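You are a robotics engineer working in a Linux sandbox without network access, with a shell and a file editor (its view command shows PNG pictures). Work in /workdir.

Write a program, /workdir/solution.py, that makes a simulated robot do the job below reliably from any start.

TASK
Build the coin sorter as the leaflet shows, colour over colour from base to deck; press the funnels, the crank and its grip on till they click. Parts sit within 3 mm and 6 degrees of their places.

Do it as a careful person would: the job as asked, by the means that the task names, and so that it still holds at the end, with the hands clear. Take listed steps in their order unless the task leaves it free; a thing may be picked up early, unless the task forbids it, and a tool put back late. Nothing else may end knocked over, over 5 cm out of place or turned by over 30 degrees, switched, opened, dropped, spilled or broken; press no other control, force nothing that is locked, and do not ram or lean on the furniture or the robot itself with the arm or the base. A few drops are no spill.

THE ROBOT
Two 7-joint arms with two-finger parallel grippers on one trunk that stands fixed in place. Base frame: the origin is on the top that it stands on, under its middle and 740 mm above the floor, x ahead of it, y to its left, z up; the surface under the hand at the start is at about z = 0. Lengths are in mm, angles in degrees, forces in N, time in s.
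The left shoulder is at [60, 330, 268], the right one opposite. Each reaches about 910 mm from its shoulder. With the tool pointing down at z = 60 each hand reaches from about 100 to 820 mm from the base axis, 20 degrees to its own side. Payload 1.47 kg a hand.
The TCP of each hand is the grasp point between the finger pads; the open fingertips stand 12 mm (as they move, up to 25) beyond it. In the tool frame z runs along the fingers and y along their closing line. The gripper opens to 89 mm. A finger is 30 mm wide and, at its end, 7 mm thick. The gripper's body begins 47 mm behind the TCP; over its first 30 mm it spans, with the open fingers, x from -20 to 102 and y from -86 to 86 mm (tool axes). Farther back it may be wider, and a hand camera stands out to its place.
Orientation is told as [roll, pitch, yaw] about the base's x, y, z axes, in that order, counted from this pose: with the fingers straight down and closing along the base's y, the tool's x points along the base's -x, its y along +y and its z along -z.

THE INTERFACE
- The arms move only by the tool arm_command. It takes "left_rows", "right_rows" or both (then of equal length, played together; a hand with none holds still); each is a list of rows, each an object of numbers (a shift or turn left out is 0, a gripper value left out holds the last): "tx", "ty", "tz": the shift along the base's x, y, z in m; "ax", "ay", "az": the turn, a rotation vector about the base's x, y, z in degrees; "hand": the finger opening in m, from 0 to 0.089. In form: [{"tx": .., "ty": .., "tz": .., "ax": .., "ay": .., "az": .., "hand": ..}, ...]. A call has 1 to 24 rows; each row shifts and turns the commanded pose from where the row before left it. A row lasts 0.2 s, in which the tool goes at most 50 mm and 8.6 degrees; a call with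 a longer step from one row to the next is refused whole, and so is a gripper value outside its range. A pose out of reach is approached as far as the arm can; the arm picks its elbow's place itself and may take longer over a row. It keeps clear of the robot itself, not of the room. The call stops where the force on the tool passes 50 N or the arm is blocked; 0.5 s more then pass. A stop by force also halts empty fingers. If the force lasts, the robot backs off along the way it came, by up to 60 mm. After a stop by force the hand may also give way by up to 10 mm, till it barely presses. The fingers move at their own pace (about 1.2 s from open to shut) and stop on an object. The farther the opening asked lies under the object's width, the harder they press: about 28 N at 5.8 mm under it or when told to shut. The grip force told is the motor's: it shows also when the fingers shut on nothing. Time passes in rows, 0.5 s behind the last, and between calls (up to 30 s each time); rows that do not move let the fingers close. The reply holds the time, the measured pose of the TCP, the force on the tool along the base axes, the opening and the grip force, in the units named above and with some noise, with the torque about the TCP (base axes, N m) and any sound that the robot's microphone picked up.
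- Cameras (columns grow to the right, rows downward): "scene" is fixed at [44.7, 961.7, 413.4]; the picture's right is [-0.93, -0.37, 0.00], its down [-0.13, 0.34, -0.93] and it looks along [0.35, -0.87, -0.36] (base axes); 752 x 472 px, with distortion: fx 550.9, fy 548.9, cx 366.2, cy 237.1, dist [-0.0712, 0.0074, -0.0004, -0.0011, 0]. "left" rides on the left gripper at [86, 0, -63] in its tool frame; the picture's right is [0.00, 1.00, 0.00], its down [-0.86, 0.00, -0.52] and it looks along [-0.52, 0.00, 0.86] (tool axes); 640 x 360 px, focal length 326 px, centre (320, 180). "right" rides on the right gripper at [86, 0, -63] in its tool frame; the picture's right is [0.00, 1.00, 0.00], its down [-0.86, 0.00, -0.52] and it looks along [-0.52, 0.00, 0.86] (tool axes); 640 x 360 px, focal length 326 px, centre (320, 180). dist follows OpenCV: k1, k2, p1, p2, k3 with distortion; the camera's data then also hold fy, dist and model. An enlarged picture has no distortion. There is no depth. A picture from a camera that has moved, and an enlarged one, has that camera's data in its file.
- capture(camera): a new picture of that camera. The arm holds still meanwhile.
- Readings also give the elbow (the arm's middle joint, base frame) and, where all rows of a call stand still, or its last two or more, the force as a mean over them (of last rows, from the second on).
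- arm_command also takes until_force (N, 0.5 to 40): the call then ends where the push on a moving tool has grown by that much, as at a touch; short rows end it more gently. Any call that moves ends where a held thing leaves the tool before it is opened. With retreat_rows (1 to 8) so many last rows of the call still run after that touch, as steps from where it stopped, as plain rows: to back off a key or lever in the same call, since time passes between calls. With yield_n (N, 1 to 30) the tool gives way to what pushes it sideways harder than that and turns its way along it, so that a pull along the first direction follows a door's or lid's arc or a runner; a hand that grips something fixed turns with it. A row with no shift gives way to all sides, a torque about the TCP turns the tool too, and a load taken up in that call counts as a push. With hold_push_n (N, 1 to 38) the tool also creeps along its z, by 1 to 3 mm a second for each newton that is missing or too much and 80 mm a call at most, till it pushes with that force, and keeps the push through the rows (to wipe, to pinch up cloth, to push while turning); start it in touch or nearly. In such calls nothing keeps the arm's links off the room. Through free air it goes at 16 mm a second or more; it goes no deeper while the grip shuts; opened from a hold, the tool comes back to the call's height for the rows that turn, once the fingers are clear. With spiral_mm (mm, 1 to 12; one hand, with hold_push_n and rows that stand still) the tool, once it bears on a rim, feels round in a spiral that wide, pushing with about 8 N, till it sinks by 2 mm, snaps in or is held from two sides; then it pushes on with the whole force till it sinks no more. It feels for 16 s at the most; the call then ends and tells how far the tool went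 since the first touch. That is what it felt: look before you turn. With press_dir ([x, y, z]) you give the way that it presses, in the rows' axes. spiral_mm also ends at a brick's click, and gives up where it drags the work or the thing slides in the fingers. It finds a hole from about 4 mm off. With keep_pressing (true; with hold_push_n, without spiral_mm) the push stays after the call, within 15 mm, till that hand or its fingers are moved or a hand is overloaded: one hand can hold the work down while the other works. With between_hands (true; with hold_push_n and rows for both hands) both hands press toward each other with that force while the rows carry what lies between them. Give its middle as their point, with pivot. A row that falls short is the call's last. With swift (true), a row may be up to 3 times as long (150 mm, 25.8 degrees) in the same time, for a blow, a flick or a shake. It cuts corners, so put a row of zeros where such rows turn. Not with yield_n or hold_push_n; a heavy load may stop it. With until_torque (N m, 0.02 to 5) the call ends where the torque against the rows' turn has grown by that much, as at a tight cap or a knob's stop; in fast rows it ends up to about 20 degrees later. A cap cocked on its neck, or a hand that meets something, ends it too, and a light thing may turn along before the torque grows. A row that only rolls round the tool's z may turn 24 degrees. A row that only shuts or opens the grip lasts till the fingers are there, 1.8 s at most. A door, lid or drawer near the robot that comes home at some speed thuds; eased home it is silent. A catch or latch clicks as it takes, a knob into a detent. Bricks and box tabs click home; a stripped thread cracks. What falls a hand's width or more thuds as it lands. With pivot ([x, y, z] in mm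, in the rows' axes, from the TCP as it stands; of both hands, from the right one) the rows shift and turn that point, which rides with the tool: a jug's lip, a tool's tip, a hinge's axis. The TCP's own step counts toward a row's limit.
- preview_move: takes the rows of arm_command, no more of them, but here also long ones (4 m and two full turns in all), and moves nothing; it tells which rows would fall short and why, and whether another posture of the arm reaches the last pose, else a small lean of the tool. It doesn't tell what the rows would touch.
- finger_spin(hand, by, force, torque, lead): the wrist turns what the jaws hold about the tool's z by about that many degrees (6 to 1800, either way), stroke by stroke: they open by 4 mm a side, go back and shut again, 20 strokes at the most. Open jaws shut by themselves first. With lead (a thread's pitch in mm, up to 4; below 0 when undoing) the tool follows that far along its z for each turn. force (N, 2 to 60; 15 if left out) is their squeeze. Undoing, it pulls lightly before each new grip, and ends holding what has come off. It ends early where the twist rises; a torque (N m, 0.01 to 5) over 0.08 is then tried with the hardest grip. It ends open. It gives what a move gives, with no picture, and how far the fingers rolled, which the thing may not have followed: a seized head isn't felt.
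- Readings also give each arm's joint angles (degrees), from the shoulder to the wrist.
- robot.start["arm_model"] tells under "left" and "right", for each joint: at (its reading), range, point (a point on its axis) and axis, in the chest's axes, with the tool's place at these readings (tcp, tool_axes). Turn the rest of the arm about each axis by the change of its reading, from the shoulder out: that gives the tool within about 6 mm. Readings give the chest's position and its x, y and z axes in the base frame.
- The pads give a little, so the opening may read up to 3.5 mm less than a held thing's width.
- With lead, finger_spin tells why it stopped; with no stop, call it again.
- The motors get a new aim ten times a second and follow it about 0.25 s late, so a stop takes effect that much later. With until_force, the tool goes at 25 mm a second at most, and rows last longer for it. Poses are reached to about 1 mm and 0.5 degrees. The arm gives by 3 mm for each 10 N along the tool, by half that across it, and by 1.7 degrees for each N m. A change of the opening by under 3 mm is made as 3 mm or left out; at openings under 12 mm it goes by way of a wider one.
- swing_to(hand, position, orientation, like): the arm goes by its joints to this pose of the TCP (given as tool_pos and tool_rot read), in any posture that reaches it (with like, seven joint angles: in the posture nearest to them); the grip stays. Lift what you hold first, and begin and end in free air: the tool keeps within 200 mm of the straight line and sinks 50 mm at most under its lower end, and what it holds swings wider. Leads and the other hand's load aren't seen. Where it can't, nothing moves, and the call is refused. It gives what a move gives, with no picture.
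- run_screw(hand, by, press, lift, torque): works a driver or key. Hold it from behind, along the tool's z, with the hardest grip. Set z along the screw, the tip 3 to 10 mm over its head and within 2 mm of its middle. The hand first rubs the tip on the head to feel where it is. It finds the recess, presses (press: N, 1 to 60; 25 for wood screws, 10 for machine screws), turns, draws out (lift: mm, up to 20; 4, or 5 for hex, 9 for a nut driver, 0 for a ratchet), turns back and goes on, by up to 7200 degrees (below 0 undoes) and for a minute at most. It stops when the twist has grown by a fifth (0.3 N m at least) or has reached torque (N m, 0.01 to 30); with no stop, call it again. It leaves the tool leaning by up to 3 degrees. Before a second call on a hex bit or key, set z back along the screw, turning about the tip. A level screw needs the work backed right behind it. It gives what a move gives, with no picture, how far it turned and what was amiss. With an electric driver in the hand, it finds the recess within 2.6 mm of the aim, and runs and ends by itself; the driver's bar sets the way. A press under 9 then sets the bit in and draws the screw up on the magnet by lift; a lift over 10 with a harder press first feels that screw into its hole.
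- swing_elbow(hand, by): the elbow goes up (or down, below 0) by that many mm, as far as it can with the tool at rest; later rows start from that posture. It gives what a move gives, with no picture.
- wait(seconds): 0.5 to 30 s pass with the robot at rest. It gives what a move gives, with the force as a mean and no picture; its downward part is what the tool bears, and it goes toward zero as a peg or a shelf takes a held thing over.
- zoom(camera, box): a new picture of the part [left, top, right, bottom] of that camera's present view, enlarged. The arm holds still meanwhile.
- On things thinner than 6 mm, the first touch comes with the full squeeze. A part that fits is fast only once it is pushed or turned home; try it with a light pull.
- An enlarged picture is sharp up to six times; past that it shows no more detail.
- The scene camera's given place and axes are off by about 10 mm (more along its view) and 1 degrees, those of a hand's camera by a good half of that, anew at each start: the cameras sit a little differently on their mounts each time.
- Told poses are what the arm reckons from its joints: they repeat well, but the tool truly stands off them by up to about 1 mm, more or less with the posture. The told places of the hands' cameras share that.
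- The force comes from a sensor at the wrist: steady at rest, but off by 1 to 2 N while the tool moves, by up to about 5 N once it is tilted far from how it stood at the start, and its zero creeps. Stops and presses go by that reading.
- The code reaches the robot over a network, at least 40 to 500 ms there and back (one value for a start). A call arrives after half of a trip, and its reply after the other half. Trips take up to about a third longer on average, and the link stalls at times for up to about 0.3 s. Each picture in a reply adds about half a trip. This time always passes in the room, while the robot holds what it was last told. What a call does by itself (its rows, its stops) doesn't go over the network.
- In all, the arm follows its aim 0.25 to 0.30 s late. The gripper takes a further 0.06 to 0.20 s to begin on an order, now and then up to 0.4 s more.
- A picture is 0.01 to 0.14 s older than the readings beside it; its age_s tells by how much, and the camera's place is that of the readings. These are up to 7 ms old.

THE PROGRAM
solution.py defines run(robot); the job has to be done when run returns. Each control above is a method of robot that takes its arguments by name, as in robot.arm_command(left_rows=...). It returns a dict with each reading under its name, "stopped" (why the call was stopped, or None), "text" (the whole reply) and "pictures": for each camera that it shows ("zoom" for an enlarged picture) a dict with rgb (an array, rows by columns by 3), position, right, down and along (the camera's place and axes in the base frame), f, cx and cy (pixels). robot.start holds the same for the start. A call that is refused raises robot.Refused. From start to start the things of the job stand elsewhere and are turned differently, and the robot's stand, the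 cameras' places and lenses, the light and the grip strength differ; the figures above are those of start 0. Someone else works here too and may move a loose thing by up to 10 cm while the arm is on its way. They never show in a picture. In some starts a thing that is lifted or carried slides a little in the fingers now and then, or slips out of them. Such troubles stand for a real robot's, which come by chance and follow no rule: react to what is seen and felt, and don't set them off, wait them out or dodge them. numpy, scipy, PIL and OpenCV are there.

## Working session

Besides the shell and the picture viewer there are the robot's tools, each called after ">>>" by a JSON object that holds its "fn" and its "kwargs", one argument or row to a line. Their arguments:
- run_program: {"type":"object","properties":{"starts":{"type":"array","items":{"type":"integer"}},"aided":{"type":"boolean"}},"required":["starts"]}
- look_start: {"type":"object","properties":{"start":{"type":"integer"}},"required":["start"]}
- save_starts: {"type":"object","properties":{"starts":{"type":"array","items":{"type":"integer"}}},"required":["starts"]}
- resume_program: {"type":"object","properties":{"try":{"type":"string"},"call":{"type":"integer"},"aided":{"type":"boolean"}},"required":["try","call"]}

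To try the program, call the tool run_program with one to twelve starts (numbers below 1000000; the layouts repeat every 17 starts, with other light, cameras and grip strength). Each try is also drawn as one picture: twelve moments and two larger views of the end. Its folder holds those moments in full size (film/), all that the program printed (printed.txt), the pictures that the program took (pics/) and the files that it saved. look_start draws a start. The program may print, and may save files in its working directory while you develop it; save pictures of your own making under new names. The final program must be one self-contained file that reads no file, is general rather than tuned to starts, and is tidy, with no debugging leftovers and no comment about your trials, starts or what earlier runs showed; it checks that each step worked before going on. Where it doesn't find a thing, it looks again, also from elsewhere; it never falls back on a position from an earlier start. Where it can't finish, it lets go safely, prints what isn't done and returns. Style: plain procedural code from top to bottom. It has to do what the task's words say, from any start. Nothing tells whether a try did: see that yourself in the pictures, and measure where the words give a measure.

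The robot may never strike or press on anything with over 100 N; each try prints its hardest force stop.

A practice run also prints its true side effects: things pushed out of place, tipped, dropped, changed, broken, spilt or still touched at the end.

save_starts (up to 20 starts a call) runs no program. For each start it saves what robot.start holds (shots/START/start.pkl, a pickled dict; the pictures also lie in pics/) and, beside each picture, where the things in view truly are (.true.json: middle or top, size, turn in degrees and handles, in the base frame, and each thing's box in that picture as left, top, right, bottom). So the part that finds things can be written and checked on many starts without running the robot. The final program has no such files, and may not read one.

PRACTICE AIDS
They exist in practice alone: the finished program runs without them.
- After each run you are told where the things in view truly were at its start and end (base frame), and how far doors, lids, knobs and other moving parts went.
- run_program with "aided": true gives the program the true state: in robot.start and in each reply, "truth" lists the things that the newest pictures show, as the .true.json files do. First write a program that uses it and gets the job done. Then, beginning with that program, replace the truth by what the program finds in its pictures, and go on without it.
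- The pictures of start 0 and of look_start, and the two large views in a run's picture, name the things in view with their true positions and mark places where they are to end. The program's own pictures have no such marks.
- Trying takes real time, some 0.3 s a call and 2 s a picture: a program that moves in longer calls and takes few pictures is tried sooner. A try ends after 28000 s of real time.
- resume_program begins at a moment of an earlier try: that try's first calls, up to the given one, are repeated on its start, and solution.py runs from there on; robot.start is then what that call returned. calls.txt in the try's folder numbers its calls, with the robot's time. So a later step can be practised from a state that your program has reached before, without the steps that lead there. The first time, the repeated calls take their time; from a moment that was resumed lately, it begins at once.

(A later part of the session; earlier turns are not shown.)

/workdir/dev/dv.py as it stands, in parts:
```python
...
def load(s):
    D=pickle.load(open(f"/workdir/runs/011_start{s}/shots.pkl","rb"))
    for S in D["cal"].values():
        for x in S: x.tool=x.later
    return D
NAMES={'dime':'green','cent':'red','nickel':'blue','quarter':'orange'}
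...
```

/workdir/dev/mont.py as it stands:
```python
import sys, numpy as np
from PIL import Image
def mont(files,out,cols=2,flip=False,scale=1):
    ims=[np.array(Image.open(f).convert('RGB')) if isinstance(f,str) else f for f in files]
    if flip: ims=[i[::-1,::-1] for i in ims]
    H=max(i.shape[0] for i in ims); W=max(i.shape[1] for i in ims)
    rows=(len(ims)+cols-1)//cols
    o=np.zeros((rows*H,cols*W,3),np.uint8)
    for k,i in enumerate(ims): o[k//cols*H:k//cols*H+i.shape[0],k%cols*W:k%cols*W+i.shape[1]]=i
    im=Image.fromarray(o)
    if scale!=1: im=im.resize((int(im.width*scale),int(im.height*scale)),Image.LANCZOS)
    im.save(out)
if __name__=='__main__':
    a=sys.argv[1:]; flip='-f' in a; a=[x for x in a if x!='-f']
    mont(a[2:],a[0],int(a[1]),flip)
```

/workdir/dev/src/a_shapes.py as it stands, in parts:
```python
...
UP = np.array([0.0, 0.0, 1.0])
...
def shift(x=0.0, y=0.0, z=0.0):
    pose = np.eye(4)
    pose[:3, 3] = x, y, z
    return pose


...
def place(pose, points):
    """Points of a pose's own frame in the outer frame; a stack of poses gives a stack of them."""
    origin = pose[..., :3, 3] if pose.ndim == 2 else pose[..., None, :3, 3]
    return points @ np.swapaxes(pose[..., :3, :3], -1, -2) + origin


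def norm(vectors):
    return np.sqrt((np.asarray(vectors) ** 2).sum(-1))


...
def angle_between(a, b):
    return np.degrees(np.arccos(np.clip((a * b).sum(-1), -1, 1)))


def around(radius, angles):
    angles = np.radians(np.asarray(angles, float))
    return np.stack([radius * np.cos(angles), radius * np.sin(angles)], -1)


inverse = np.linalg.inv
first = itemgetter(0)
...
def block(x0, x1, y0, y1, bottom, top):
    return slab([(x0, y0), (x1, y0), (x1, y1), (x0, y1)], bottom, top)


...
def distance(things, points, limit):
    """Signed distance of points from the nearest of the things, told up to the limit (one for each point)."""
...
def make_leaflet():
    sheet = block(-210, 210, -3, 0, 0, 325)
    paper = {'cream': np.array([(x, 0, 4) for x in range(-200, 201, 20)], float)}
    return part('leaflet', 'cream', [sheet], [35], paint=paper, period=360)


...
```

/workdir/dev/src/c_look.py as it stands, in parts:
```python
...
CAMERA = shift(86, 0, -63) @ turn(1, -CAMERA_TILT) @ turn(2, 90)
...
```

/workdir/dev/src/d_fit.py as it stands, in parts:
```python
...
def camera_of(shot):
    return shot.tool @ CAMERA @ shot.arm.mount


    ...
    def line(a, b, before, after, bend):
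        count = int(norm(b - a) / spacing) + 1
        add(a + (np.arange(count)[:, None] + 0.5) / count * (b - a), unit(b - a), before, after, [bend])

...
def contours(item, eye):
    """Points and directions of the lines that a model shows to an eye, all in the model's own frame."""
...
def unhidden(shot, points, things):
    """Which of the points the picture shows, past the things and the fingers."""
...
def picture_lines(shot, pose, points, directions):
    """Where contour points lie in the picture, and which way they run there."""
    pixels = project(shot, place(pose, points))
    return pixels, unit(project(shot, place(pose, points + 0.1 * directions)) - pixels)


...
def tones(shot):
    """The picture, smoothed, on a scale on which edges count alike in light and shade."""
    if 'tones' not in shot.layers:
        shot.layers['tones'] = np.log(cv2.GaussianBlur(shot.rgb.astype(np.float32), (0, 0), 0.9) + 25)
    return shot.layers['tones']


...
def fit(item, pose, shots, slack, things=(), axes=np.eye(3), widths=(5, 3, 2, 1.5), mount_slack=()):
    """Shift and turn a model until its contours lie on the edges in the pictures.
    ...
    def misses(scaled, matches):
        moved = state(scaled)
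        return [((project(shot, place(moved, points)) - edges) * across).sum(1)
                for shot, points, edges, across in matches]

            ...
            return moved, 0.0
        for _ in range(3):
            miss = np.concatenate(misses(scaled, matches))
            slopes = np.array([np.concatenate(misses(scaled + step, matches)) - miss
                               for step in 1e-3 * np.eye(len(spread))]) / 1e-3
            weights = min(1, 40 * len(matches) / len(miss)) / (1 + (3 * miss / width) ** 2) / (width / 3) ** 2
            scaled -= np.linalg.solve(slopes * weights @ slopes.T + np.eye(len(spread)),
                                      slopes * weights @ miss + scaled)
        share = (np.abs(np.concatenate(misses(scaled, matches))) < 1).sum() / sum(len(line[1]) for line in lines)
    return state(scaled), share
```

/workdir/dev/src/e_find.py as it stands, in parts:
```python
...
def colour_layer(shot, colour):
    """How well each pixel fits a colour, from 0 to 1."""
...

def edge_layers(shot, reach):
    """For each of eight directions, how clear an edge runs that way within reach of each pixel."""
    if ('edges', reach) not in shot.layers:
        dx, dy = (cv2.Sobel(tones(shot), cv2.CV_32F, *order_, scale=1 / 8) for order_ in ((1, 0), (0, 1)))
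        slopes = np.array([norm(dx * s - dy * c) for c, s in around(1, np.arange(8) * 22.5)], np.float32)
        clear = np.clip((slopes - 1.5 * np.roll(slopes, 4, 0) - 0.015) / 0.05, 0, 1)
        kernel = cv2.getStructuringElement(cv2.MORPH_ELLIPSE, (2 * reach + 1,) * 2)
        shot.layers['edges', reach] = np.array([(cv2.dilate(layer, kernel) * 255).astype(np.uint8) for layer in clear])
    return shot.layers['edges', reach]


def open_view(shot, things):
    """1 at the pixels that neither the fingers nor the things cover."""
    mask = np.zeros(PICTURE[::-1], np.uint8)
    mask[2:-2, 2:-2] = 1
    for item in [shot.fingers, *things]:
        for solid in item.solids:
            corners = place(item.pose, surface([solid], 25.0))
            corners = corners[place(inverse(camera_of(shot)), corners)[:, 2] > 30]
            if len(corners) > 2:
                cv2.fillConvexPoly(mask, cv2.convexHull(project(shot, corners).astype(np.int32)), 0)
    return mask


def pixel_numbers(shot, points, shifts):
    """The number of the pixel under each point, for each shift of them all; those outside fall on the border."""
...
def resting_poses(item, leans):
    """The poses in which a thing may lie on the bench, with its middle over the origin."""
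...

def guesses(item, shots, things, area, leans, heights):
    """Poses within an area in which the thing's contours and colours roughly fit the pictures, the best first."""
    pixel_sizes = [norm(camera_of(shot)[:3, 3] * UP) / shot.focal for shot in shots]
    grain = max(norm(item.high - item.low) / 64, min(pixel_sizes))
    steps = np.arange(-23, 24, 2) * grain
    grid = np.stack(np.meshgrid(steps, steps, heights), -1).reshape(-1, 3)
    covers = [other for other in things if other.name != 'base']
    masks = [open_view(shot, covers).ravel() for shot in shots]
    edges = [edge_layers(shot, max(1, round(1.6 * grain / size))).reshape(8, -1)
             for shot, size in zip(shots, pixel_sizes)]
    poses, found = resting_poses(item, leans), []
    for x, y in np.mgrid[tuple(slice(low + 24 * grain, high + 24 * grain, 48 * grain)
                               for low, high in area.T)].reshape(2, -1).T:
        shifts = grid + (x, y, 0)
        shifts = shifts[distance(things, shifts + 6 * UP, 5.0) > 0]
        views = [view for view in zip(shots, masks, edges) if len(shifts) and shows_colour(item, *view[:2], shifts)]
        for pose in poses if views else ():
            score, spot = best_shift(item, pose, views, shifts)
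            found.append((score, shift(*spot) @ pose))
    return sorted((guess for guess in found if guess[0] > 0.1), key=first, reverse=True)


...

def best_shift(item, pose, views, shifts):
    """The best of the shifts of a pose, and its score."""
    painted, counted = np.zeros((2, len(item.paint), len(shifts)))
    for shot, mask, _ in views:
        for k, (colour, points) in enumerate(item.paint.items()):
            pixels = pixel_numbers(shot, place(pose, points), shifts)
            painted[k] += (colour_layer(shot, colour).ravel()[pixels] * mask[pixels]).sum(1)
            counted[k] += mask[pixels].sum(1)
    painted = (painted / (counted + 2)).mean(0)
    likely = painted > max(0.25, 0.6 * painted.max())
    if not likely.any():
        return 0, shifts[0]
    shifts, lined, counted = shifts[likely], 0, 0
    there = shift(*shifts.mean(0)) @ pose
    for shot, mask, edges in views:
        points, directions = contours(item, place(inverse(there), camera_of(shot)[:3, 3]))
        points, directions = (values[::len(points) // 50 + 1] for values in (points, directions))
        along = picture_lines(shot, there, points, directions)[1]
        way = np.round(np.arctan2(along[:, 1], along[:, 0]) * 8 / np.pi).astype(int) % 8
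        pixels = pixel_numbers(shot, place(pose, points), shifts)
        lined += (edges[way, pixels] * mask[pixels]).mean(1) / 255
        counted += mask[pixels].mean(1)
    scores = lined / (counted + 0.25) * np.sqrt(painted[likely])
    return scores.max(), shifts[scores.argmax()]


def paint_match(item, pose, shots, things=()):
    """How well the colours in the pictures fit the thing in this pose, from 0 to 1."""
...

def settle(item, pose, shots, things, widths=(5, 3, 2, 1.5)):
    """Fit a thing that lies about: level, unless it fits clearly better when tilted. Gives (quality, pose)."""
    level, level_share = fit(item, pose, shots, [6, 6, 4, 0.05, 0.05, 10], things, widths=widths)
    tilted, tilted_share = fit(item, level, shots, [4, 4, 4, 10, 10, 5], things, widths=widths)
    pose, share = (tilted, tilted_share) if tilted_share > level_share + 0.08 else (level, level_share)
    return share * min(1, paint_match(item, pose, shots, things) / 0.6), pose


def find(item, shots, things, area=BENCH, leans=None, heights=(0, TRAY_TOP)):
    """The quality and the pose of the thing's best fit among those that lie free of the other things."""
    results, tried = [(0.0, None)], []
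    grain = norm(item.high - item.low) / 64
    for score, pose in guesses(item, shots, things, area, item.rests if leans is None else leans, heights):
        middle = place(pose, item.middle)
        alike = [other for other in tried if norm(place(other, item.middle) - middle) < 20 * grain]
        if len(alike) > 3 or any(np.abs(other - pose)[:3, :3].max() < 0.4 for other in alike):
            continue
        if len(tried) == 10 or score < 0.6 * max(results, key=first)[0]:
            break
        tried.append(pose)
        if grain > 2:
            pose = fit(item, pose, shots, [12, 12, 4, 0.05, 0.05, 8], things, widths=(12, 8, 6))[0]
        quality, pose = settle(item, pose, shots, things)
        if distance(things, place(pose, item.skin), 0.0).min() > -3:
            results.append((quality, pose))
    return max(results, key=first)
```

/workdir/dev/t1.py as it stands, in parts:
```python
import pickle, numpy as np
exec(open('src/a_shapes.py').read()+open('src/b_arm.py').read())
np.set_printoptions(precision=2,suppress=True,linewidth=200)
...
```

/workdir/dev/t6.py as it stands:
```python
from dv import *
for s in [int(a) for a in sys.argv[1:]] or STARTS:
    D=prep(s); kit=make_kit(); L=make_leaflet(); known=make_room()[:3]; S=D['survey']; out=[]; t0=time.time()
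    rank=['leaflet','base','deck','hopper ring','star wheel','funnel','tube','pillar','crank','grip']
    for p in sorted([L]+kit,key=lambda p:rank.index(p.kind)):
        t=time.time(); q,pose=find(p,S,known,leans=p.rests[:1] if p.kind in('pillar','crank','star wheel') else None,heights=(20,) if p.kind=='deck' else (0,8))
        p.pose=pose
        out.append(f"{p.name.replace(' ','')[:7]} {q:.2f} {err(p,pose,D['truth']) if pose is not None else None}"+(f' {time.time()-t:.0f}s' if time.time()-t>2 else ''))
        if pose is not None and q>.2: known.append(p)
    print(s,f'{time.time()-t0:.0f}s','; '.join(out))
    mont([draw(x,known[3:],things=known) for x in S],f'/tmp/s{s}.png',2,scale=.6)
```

View /tmp/s40.png

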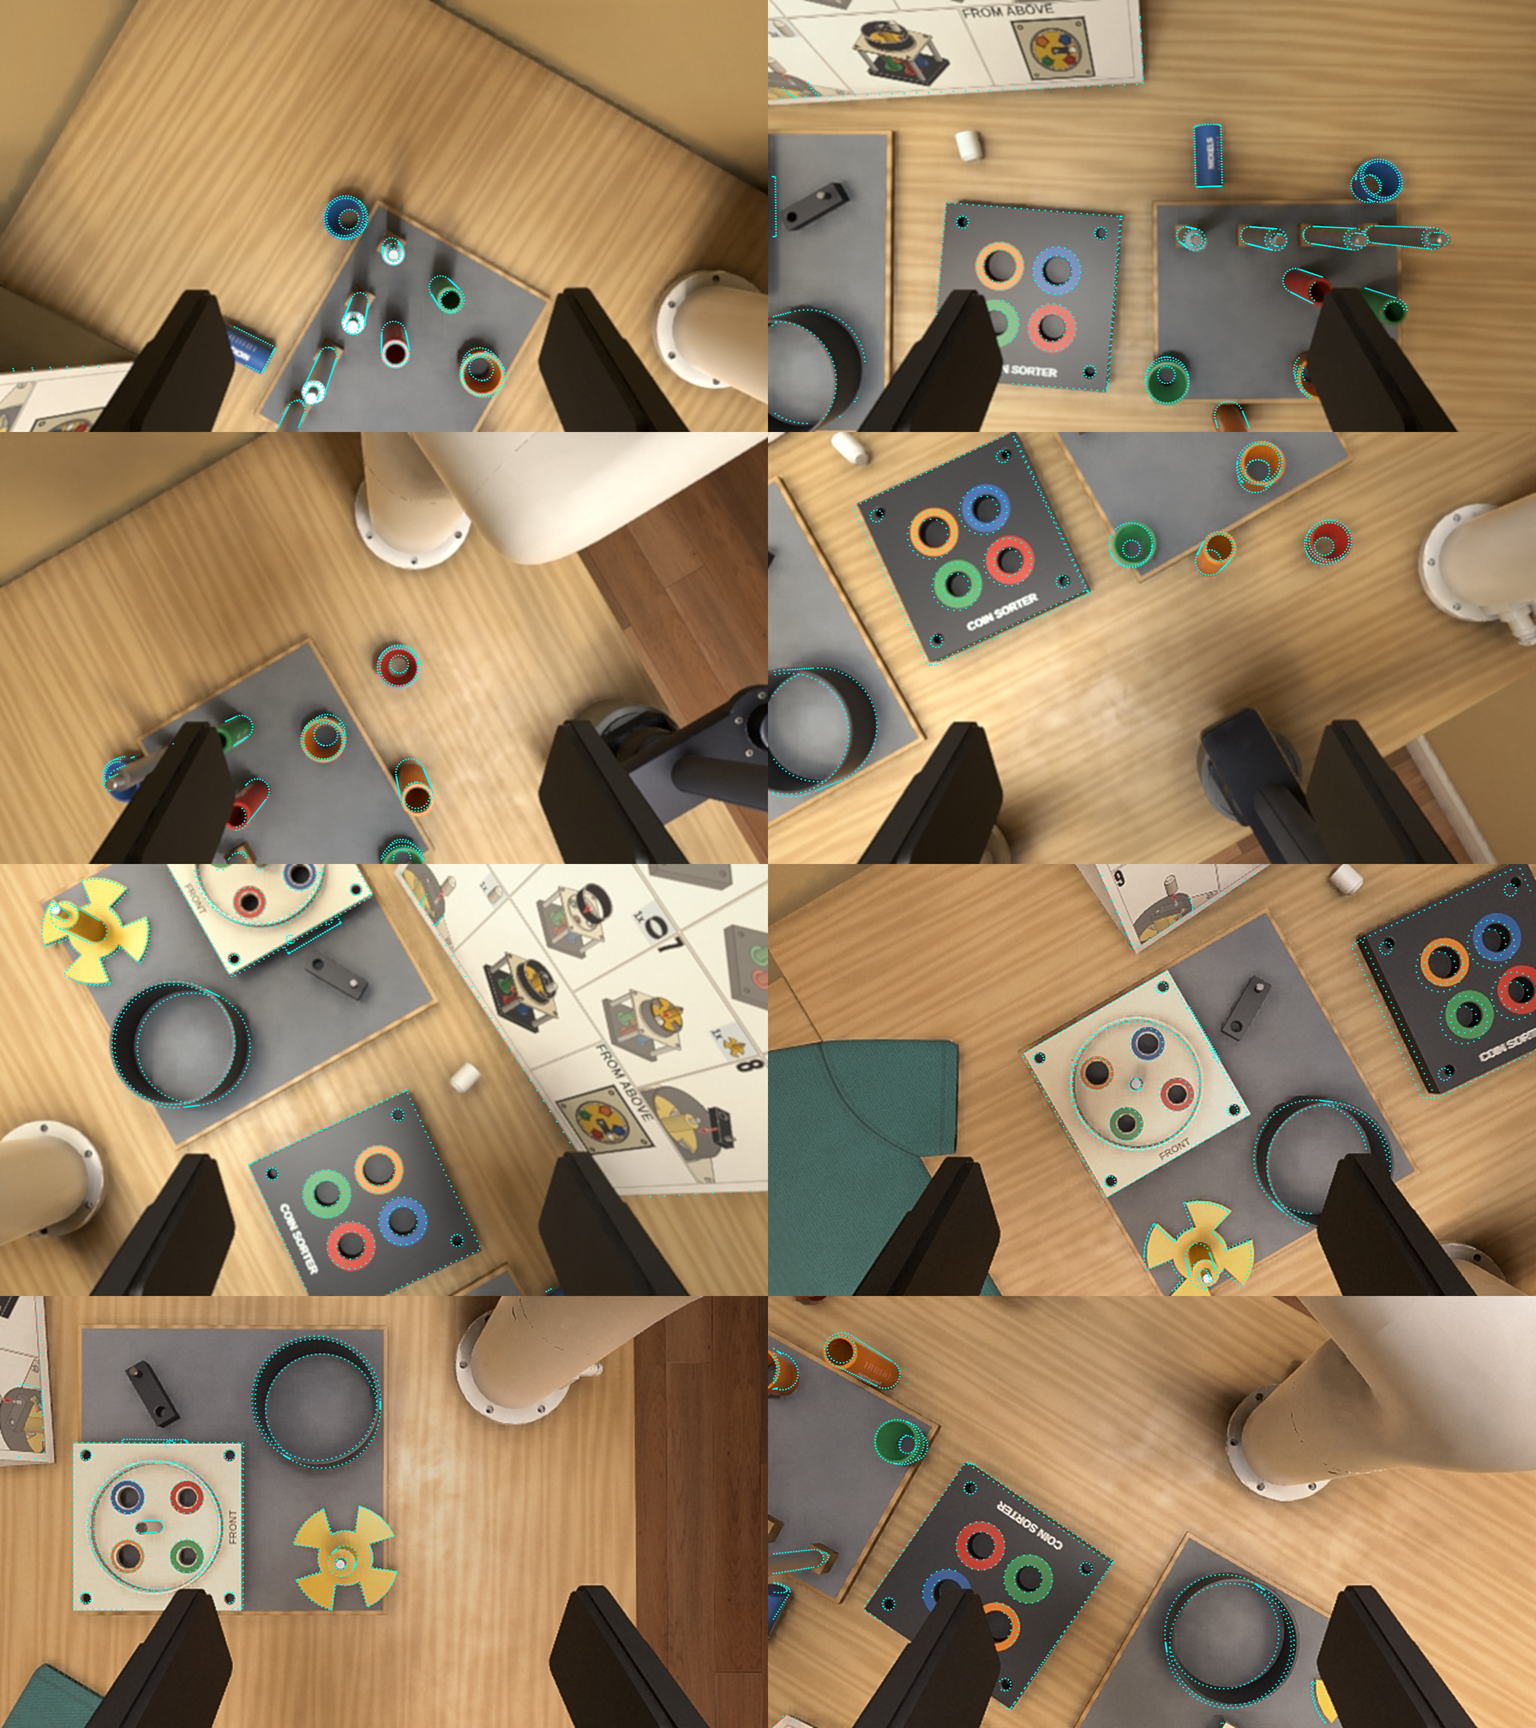

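```bash
cd /workdir/dev && python - <<'E'
s=open('src/a_shapes.py').read()
s=s.replace("block(-210, 210, -3, 0, 0, 325)","block(-210, 210, -3, 0, 0, 297)").replace("[sheet], [35]","[sheet], [28]")
open('src/a_shapes.py','w').write(s)
s=open('src/d_fit.py').read()
s=s.replace("""        share = (np.abs(np.concatenate(misses(scaled, matches))) < 1).sum() / sum(len(line[1]) for line in lines)""",
"""        share = np.exp(-np.concatenate(misses(scaled, matches)) ** 2 / 2).sum() / sum(len(line[1]) for line in lines)""")
open('src/d_fit.py','w').write(s)
s=open('src/e_find.py').read()
a=s.index('def edge_layers'); b=s.index('def open_view')
s=s[:a]+'''def edge_layers(shot, reach):
    """For each of eight directions, how clear (0 to 255) an edge runs that way within reach of each pixel."""
    if 'edges' not in shot.layers:
        dx, dy = (cv2.Sobel(tones(shot), cv2.CV_32F, *axis, scale=1 / 8) for axis in ((1, 0), (0, 1)))
        slopes = np.array([norm(dx * s - dy * c) for c, s in around(1, np.arange(8) * 22.5).tolist()])
        clear = np.clip((slopes - 1.5 * np.roll(slopes, 4, 0) - 0.015) / 0.05, 0, 1)
        shot.layers['edges'] = (clear * 255).astype(np.uint8)
    kernel = cv2.getStructuringElement(cv2.MORPH_ELLIPSE if reach < 8 else cv2.MORPH_RECT, (2 * reach + 1,) * 2)
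    return np.array([cv2.dilate(layer, kernel).ravel() for layer in shot.layers['edges']])


'''+s[b:]
a=s.index('def guesses'); b=s.index('def best_shift')
s=s[:a]+'''def search_view(item, shot, things, grain):
    """What a search for the thing needs of a picture: its open pixels, its edges, and the pixels worth trying."""
    pixel_size = camera_of(shot)[2, 3] / shot.focal
    mask = open_view(shot, things)
    colour, points = next(iter(item.paint.items()))
    span = int(norm(item.middle - points).mean() / pixel_size) + 1
    coloured = cv2.blur(colour_layer(shot, colour) * mask, (2 * span + 1,) * 2) > 0.02
    crossed = edge_layers(shot, span)
    likely = (coloured & (mask > 0)).ravel() & (np.minimum(crossed[:4], crossed[4:]).max(0) > 128)
    return Record(shot=shot, mask=mask.ravel(), likely=likely,
                  edges=edge_layers(shot, max(1, round(1.6 * grain / pixel_size))))


def guesses(item, shots, things, area, leans, heights):
    """Poses within an area in which the thing's contours and colours roughly fit the pictures, the best first."""
    grain = max(norm(item.high - item.low) / 64, min(camera_of(shot)[2, 3] / shot.focal for shot in shots))
    steps = np.arange(-23, 24, 2) * grain
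    grid = np.stack(np.meshgrid(steps, steps, heights), -1).reshape(-1, 3)
    views = [search_view(item, shot, [other for other in things if other.name != 'base'], grain) for shot in shots]
    poses, found = resting_poses(item, leans), []
    centre = np.array([[0, 0, min(place(poses[0], item.middle)[2], 60)]])
    for x, y in np.mgrid[tuple(slice(low + 24 * grain, high + 24 * grain, 48 * grain)
                               for low, high in area.T)].reshape(2, -1).T:
        shifts = grid + (x, y, 0)
        shifts = shifts[(shifts[:, :2] < area[1]).all(1) & (distance(things, shifts + 6 * UP, 5.0) > 0)]
        pixels = [pixel_numbers(view.shot, centre, shifts)[:, 0] for view in views]
        seeing = [view for view, numbers in zip(views, pixels) if view.mask[numbers].any()]
        shifts = shifts[np.any([view.likely[numbers] for view, numbers in zip(views, pixels)], 0)]
        for pose in poses if len(shifts) else ():
            score, spot = best_shift(item, pose, seeing, shifts)
            found.append((score, shift(*spot) @ pose))
    return sorted((guess for guess in found if guess[0] > 0.1), key=first, reverse=True)


'''+s[b:]
s=s.replace('''    for shot, mask, _ in views:
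        for k, (colour, points) in enumerate(item.paint.items()):
            pixels = pixel_numbers(shot, place(pose, points), shifts)
            painted[k] += (colour_layer(shot, colour).ravel()[pixels] * mask[pixels]).sum(1)
            counted[k] += mask[pixels].sum(1)''','''    for view in views:
        for k, (colour, points) in enumerate(item.paint.items()):
            pixels = pixel_numbers(view.shot, place(pose, points), shifts)
            painted[k] += (colour_layer(view.shot, colour).ravel()[pixels] * view.mask[pixels]).sum(1)
            counted[k] += view.mask[pixels].sum(1)''')
s=s.replace('''    for shot, mask, edges in views:
        points, directions = contours(item, place(inverse(there), camera_of(shot)[:3, 3]))''','''    for view in views:
        points, directions = contours(item, place(inverse(there), camera_of(view.shot)[:3, 3]))''')
s=s.replace("picture_lines(shot, there,","picture_lines(view.shot, there,")
s=s.replace('''        pixels = pixel_numbers(shot, place(pose, points), shifts)
        lined += (edges[way, pixels] * mask[pixels]).mean(1) / 255
        counted += mask[pixels].mean(1)
    scores = lined / (counted + 0.25) * np.sqrt(painted[likely])''','''        pixels = pixel_numbers(view.shot, place(pose, points), shifts)
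        lined += (view.edges[way, pixels] * view.mask[pixels]).mean(1) / 255
        counted += view.mask[pixels].mean(1)
    scores = lined / (counted + 0.4) * np.sqrt(painted[likely])''')
a=s.index('def settle'); b=s.index('def find(')
s=s[:a]+'''def shown_part(item, pose, shots, things):
    """The largest part of the thing that one of the pictures shows, from 0 to 1."""
    return max(unhidden(shot, place(pose, item.skin[::len(item.skin) // 60 + 1]), things).mean() for shot in shots)


def settle(item, pose, shots, things, widths=(5, 3, 2, 1.5)):
    """Fit a thing that lies about: level, unless it fits clearly better when tilted. Gives (quality, pose)."""
    level, level_share = fit(item, pose, shots, [6, 6, 4, 0.05, 0.05, 10], things, widths=widths)
    tilted, tilted_share = fit(item, level, shots, [4, 4, 4, 10, 10, 5], things, widths=widths)
    pose, share = (tilted, tilted_share) if tilted_share > level_share + 0.08 else (level, level_share)
    askew = 4 < angle_between(pose[:3, 2], UP) % 90 < 86
    return (share * min(1, paint_match(item, pose, shots, things) / 0.6) * (1 - 0.1 * askew)
            * min(1, shown_part(item, pose, shots, things) / 0.7)), pose


'''+s[b:]
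open('src/e_find.py','w').write(s)
s=open('dv.py').read()
s=s.replace("""        for x in S: x.tool=x.later
""","""        d=np.mean([(x.told@inverse(CAMERA)-x.later)[:3,3] for x in S],0)
        for x in S: x.tool=x.later
        for x in D['survey']:
            if x.arm is S[0].arm: x.tool=shift(*-d)@x.told@inverse(CAMERA)
""")
open('dv.py','w').write(s)
E
export OMP_NUM_THREADS=1 OPENBLAS_NUM_THREADS=1; (python t6.py 40 35 36 37 38 39 > /tmp/o1 2>&1 & python t6.py 41 43 44 47 49 50 > /tmp/o2 2>&1; wait); cat /tmp/o1 /tmp/o2
```

```text
40 61s leaflet 0.74 BAD[-23  -2  -1] t28/0 y-180 3s; base 0.62 [ 0  0 -3]; deck 0.68 [-1  0 -2]; hopperr 0.58 [ 0 -2  2]; starwhe 0.55 [-2 -2  0]; greenfu 0.58 BAD[ 1 -2 -5] t2/0 2s; redfunn 0.55 [ 0 -3 -3] t8/0 2s; bluefun 0.57 [ 0 -1 -1] t18/16 2s; orangef 0.67 [ 1 -1  0] 6s; greentu 0.65 [-1 -1  0]; redtube 0.66 [ 0 -1  0]; bluetub 0.74 [ 1  0 -3] t90/90; oranget 0.64 [ 1 -1  0]; pillar 0.64 [0 0 0]; pillar 0.59 BAD[ 0  0 -5]; pillar 0.63 [0 0 0]; pillar 0.54 [0 0 0]; crank 0.66 [0 0 0] 20s; grip 0.58 [ 3  1 -1] t90/90 11s
35 61s leaflet 0.82 at [632.  80. 134.] ax[ 0.5 -0.   0.9] 2s; base 0.74 [0 0 0]; deck 0.73 [1 0 1]; hopperr 0.58 [1 0 2]; starwhe 0.64 [1 0 3]; greenfu 0.70 [ 2 -1 -3] 3s; redfunn 0.67 BAD[ 2 -1 -5]; bluefun 0.54 [ 0  0 -1] t18/18 3s; orangef 0.75 [ 1 -1 -1] 6s; greentu 0.69 [ 2 -2 -2]; redtube 0.65 [ 1 -1 -1]; bluetub 0.71 [ 1 -2 -1]; oranget 0.74 [ 0 -1 -1]; pillar 0.70 [ 1  0 -1]; pillar 0.66 [ 1 -2  0]; pillar 0.66 [ 1 -1  0]; pillar 0.69 [ 1 -1 -1]; crank 0.61 at [413. 232.  21.] ax[ 0. -0.  1.] 25s; grip 0.67 at [510. 123.  12.] ax[ 0.7  0.7 -0. ] 7s
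36 59s leaflet 0.74 at [637. 179. 133.] ax[0.5 0.  0.9] 3s; base 0.73 [ 0  0 -1]; deck 0.74 [1 0 0]; hopperr 0.65 [ 1  0 -1]; starwhe 0.79 [1 0 1]; greenfu 0.69 [-1  0 -3]; redfunn 0.71 [0 0 1]; bluefun 0.63 BAD[ 1 -2 -4] 2s; orangef 0.79 [-1  0  3] 6s; greentu 0.75 [0 0 1]; redtube 0.70 [0 0 2]; bluetub 0.70 [-1  0  1]; oranget 0.77 [0 0 1]; pillar 0.75 [0 0 1]; pillar 0.74 [0 1 1]; pillar 0.71 [0 1 1]; pillar 0.63 [-1  0  0]; crank 0.72 [ 1  1 -1] 21s; grip 0.65 at [480. 275.  17.] ax[-0.2  1.   0. ] 12s
37 64s leaflet 0.64 at [572.  83. 134.] ax[0.5 0.  0.9] 3s; base 0.71 [ 1  0 -1]; deck 0.64 [ 1 -1  0]; hopperr 0.53 [ 1 -2  0]; starwhe 0.50 [ 0 -2  0]; greenfu 0.65 [ 1 -1  0] 3s; redfunn 0.66 [ 0 -1  0] 3s; bluefun 0.71 [ 1 -1  1] 2s; orangef 0.69 [-1  0 -1] 5s; greentu 0.74 [ 0 -1  0]; redtube 0.74 [ 1 -1  0]; bluetub 0.67 [ 0 -1 -1]; oranget 0.75 [ 0 -1  1]; pillar 0.71 [1 0 0]; pillar 0.69 [ 0 -1 -2]; pillar 0.68 [ 0  0 -1]; pillar 0.66 [1 0 0]; crank 0.60 at [361. 282.  21.] ax[-0.  0.  1.] 22s; grip 0.56 at [456. 103.  17.] ax[-0.   0.2  1. ] 11s
38 62s leaflet 0.70 at [644. 149. 133.] ax[ 0.5 -0.   0.9] 3s; base 0.77 [ 1  2 -1]; deck 0.68 [0 2 0]; hopperr 0.58 [0 2 1]; starwhe 0.66 [0 2 1]; greenfu 0.61 [ 2  2 -1] 3s; redfunn 0.75 [ 1  1 -1] 3s; bluefun 0.69 [ 1  2 -1] 4s; orangef 0.80 [ 1  2 -2] 5s; greentu 0.69 BAD[ 2  0 -4]; redtube 0.70 [1 2 0]; bluetub 0.73 [0 2 0]; oranget 0.81 [ 2  1 -3] t90/90; pillar 0.75 [2 2 0]; pillar 0.75 [ 2  2 -1]; pillar 0.71 [ 1  1 -2]; pillar 0.65 [ 1  1 -1]; crank 0.65 at [377. 311.  21.] ax[0. 0. 1.] 20s; grip 0.64 at [513. 224.  11.] ax[ 1.  -0.3  0. ] 11s
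39 61s leaflet 0.76 at [645.  -2. 133.] ax[0.5 0.  0.9] 2s; base 0.68 [1 0 0]; deck 0.75 [ 1 -1  0]; hopperr 0.62 [ 1 -1  0]; starwhe 0.67 [ 1 -1  1]; greenfu 0.59 [ 0 -2 -1] 2s; redfunn 0.67 [ 0 -1 -1] 2s; bluefun 0.61 [ 1 -1  0] t3/0 3s; orangef 0.81 [0 0 1] 6s; greentu 0.90 [ 1 -1 -2] t90/90; redtube 0.69 [ 0 -1  0]; bluetub 0.66 [ 0 -1  0]; oranget 0.80 [0 0 0]; pillar 0.73 [ 1  0 -1]; pillar 0.69 [-1 -2 -1]; pillar 0.60 [ 0 -2 -1]; pillar 0.63 BAD[ 0  0 -6]; crank 0.61 at [413. 247.  19.] ax[0. 0. 1.] 23s; grip 0.66 at [348. 459.  11.] ax[-0. -1.  0.] 8s
41 59s leaflet 0.77 at [643.  -4. 134.] ax[ 0.5 -0.   0.9] 3s; base 0.69 [ 1 -1  0]; deck 0.76 [2 0 2]; hopperr 0.61 [ 2 -2  1]; starwhe 0.65 [ 2 -1  1]; greenfu 0.72 [ 0 -1 -3] 2s; redfunn 0.67 [-1 -1 -2] 2s; bluefun 0.57 [ 1 -1 -1] 3s; orangef 0.70 [-1 -2 -1] 7s; greentu 0.71 [ 1 -2 -3] t90/90; redtube 0.86 [ 0 -1 -2] t90/90; bluetub 0.77 [-1 -1 -2]; oranget 0.76 [ 1 -1  0]; pillar 0.73 [ 1  0 -1]; pillar 0.70 [ 0 -2  0]; pillar 0.68 [ 0 -1 -1]; pillar 0.77 [ 0  0 -1]; crank 0.61 at [409. 224.  21.] ax[-0.  0.  1.] 20s; grip 0.71 at [355. 459.  12.] ax[ 0. -1.  0.] 9s
43 64s leaflet 0.71 at [631. 211. 133.] ax[0.5 0.  0.9] 3s; base 0.72 [ 0  0 -2]; deck 0.71 [-1  0  0]; hopperr 0.60 [ 0 -1  0]; starwhe 0.74 [-1 -1 -1]; greenfu 0.69 BAD[ 2 -1 -5] 2s; redfunn 0.59 [ 1 -1  1] t3/0 2s; bluefun 0.58 [ 1 -2 -3] t4/0 2s; orangef 0.64 [ 2 -2  0] 7s; greentu 0.61 [ 1 -2  0] t90/90; redtube 0.61 [0 0 0]; bluetub 0.63 [-1 -1  0]; oranget 0.56 [ 1 -2 -1]; pillar 0.54 [ 1 -2 -2]; pillar 0.51 [-1  0 -2]; pillar 0.55 [ 1  0 -4]; pillar 0.47 BAD[ 2  1 -5]; crank 0.62 at [393. 293.  18.] ax[ 0. -0.  1.] 26s; grip 0.61 at [524. 177.  10.] ax[-1.   0.3  0. ] 8s
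44 66s leaflet 0.75 at [621. 217. 131.] ax[ 0.5 -0.   0.9] 2s; base 0.72 [1 0 0]; deck 0.66 [0 0 0]; hopperr 0.55 [0 0 1]; starwhe 0.65 [-1  0  1]; greenfu 0.66 [ 1  0 -1] 2s; redfunn 0.65 [ 0  0 -2]; bluefun 0.57 [ 1  0 -1] 3s; orangef 0.81 [0 0 0] 5s; greentu 0.64 [ 1 -1  1]; redtube 0.63 [ 0 -1 -2]; bluetub 0.80 [ 2 -1 -3] t90/90; oranget 0.80 [0 0 1]; pillar 0.71 [1 0 0]; pillar 0.71 [1 0 0]; pillar 0.64 BAD[ 1  0 -8]; pillar 0.57 [ 1  0 -1]; crank 0.59 [ 1  1 -1] 27s; grip 0.61 at [496. 144.  13.] ax[-0.4  0.9  0.2] 9s
47 65s leaflet 0.73 at [594. 103. 133.] ax[ 0.5 -0.   0.9] 3s; base 0.79 [ 0 -2 -1]; deck 0.74 [-1 -1  0]; hopperr 0.68 [-1 -1 -1]; starwhe 0.76 [-1 -1  0]; greenfu 0.66 [-1 -1  2] t2/0 2s; redfunn 0.65 [ 0 -3  1] t3/0 3s; bluefun 0.54 [ 0 -2  0] t14/16 3s; orangef 0.70 [ 0 -2  2] 5s; greentu 0.61 [-1 -1 -2] t90/90; redtube 0.68 [-1 -1  1]; bluetub 0.70 [-1 -1 -1]; oranget 0.70 [-1 -2 -2]; pillar 0.67 [ 0 -1  0]; pillar 0.65 BAD[-1 -2 -5]; pillar 0.56 [ 0 -1  0]; pillar 0.54 [ 0 -1  0]; crank 0.67 [-1 -1  0] 23s; grip 0.67 at [462.  -7.  10.] ax[ 0.9 -0.4 -0. ] 11s
49 65s leaflet 0.76 at [627. 163. 134.] ax[0.5 0.  0.9] 3s; base 0.76 [ 0 -1 -1]; deck 0.72 [-1 -1  1]; hopperr 0.65 [-1  0  1]; starwhe 0.76 [0 0 1]; greenfu 0.66 [ 0 -1 -2] 2s; redfunn 0.71 [0 0 1] 2s; bluefun 0.59 [0 0 1] t18/15 3s; orangef 0.72 [ 0 -1 -1] t18/21 7s; greentu 0.70 [ 1 -1  0]; redtube 0.68 [-1  0  1]; bluetub 0.66 [0 0 0]; oranget 0.81 [0 0 1]; pillar 0.72 [0 0 0]; pillar 0.66 [0 0 0]; pillar 0.65 [ 0  0 -1]; pillar 0.63 BAD[  0  -1 -11]; crank 0.68 at [409. 300.  20.] ax[-0. -0.  1.] 24s; grip 0.65 at [516. 351.  20.] ax[-0.6  0.8  0. ] 8s
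50 68s leaflet 0.70 at [631. 118. 134.] ax[ 0.5 -0.   0.9] 2s; base 0.71 [1 0 0]; deck 0.75 [0 0 1]; hopperr 0.59 [ 1 -1  1]; starwhe 0.73 [ 0 -1  2]; greenfu 0.68 [ 1 -1 -1] 2s; redfunn 0.73 [ 0 -1  0] 3s; bluefun 0.63 [ 1 -1 -1] 4s; orangef 0.87 [0 0 0] 5s; greentu 0.79 [ 1  0 -1]; redtube 0.78 [0 0 0]; bluetub 0.74 [ 0 -1 -1]; oranget 0.78 [1 0 0]; pillar 0.80 [ 1  0 -1]; pillar 0.77 [ 1  0 -1]; pillar 0.75 [ 0  0 -1]; pillar 0.67 [ 0 -1 -1]; crank 0.69 at [404. 325.  20.] ax[0. 0. 1.] 28s; grip 0.61 at [514. 307.  19.] ax[1. 0. 0.] 9s
```

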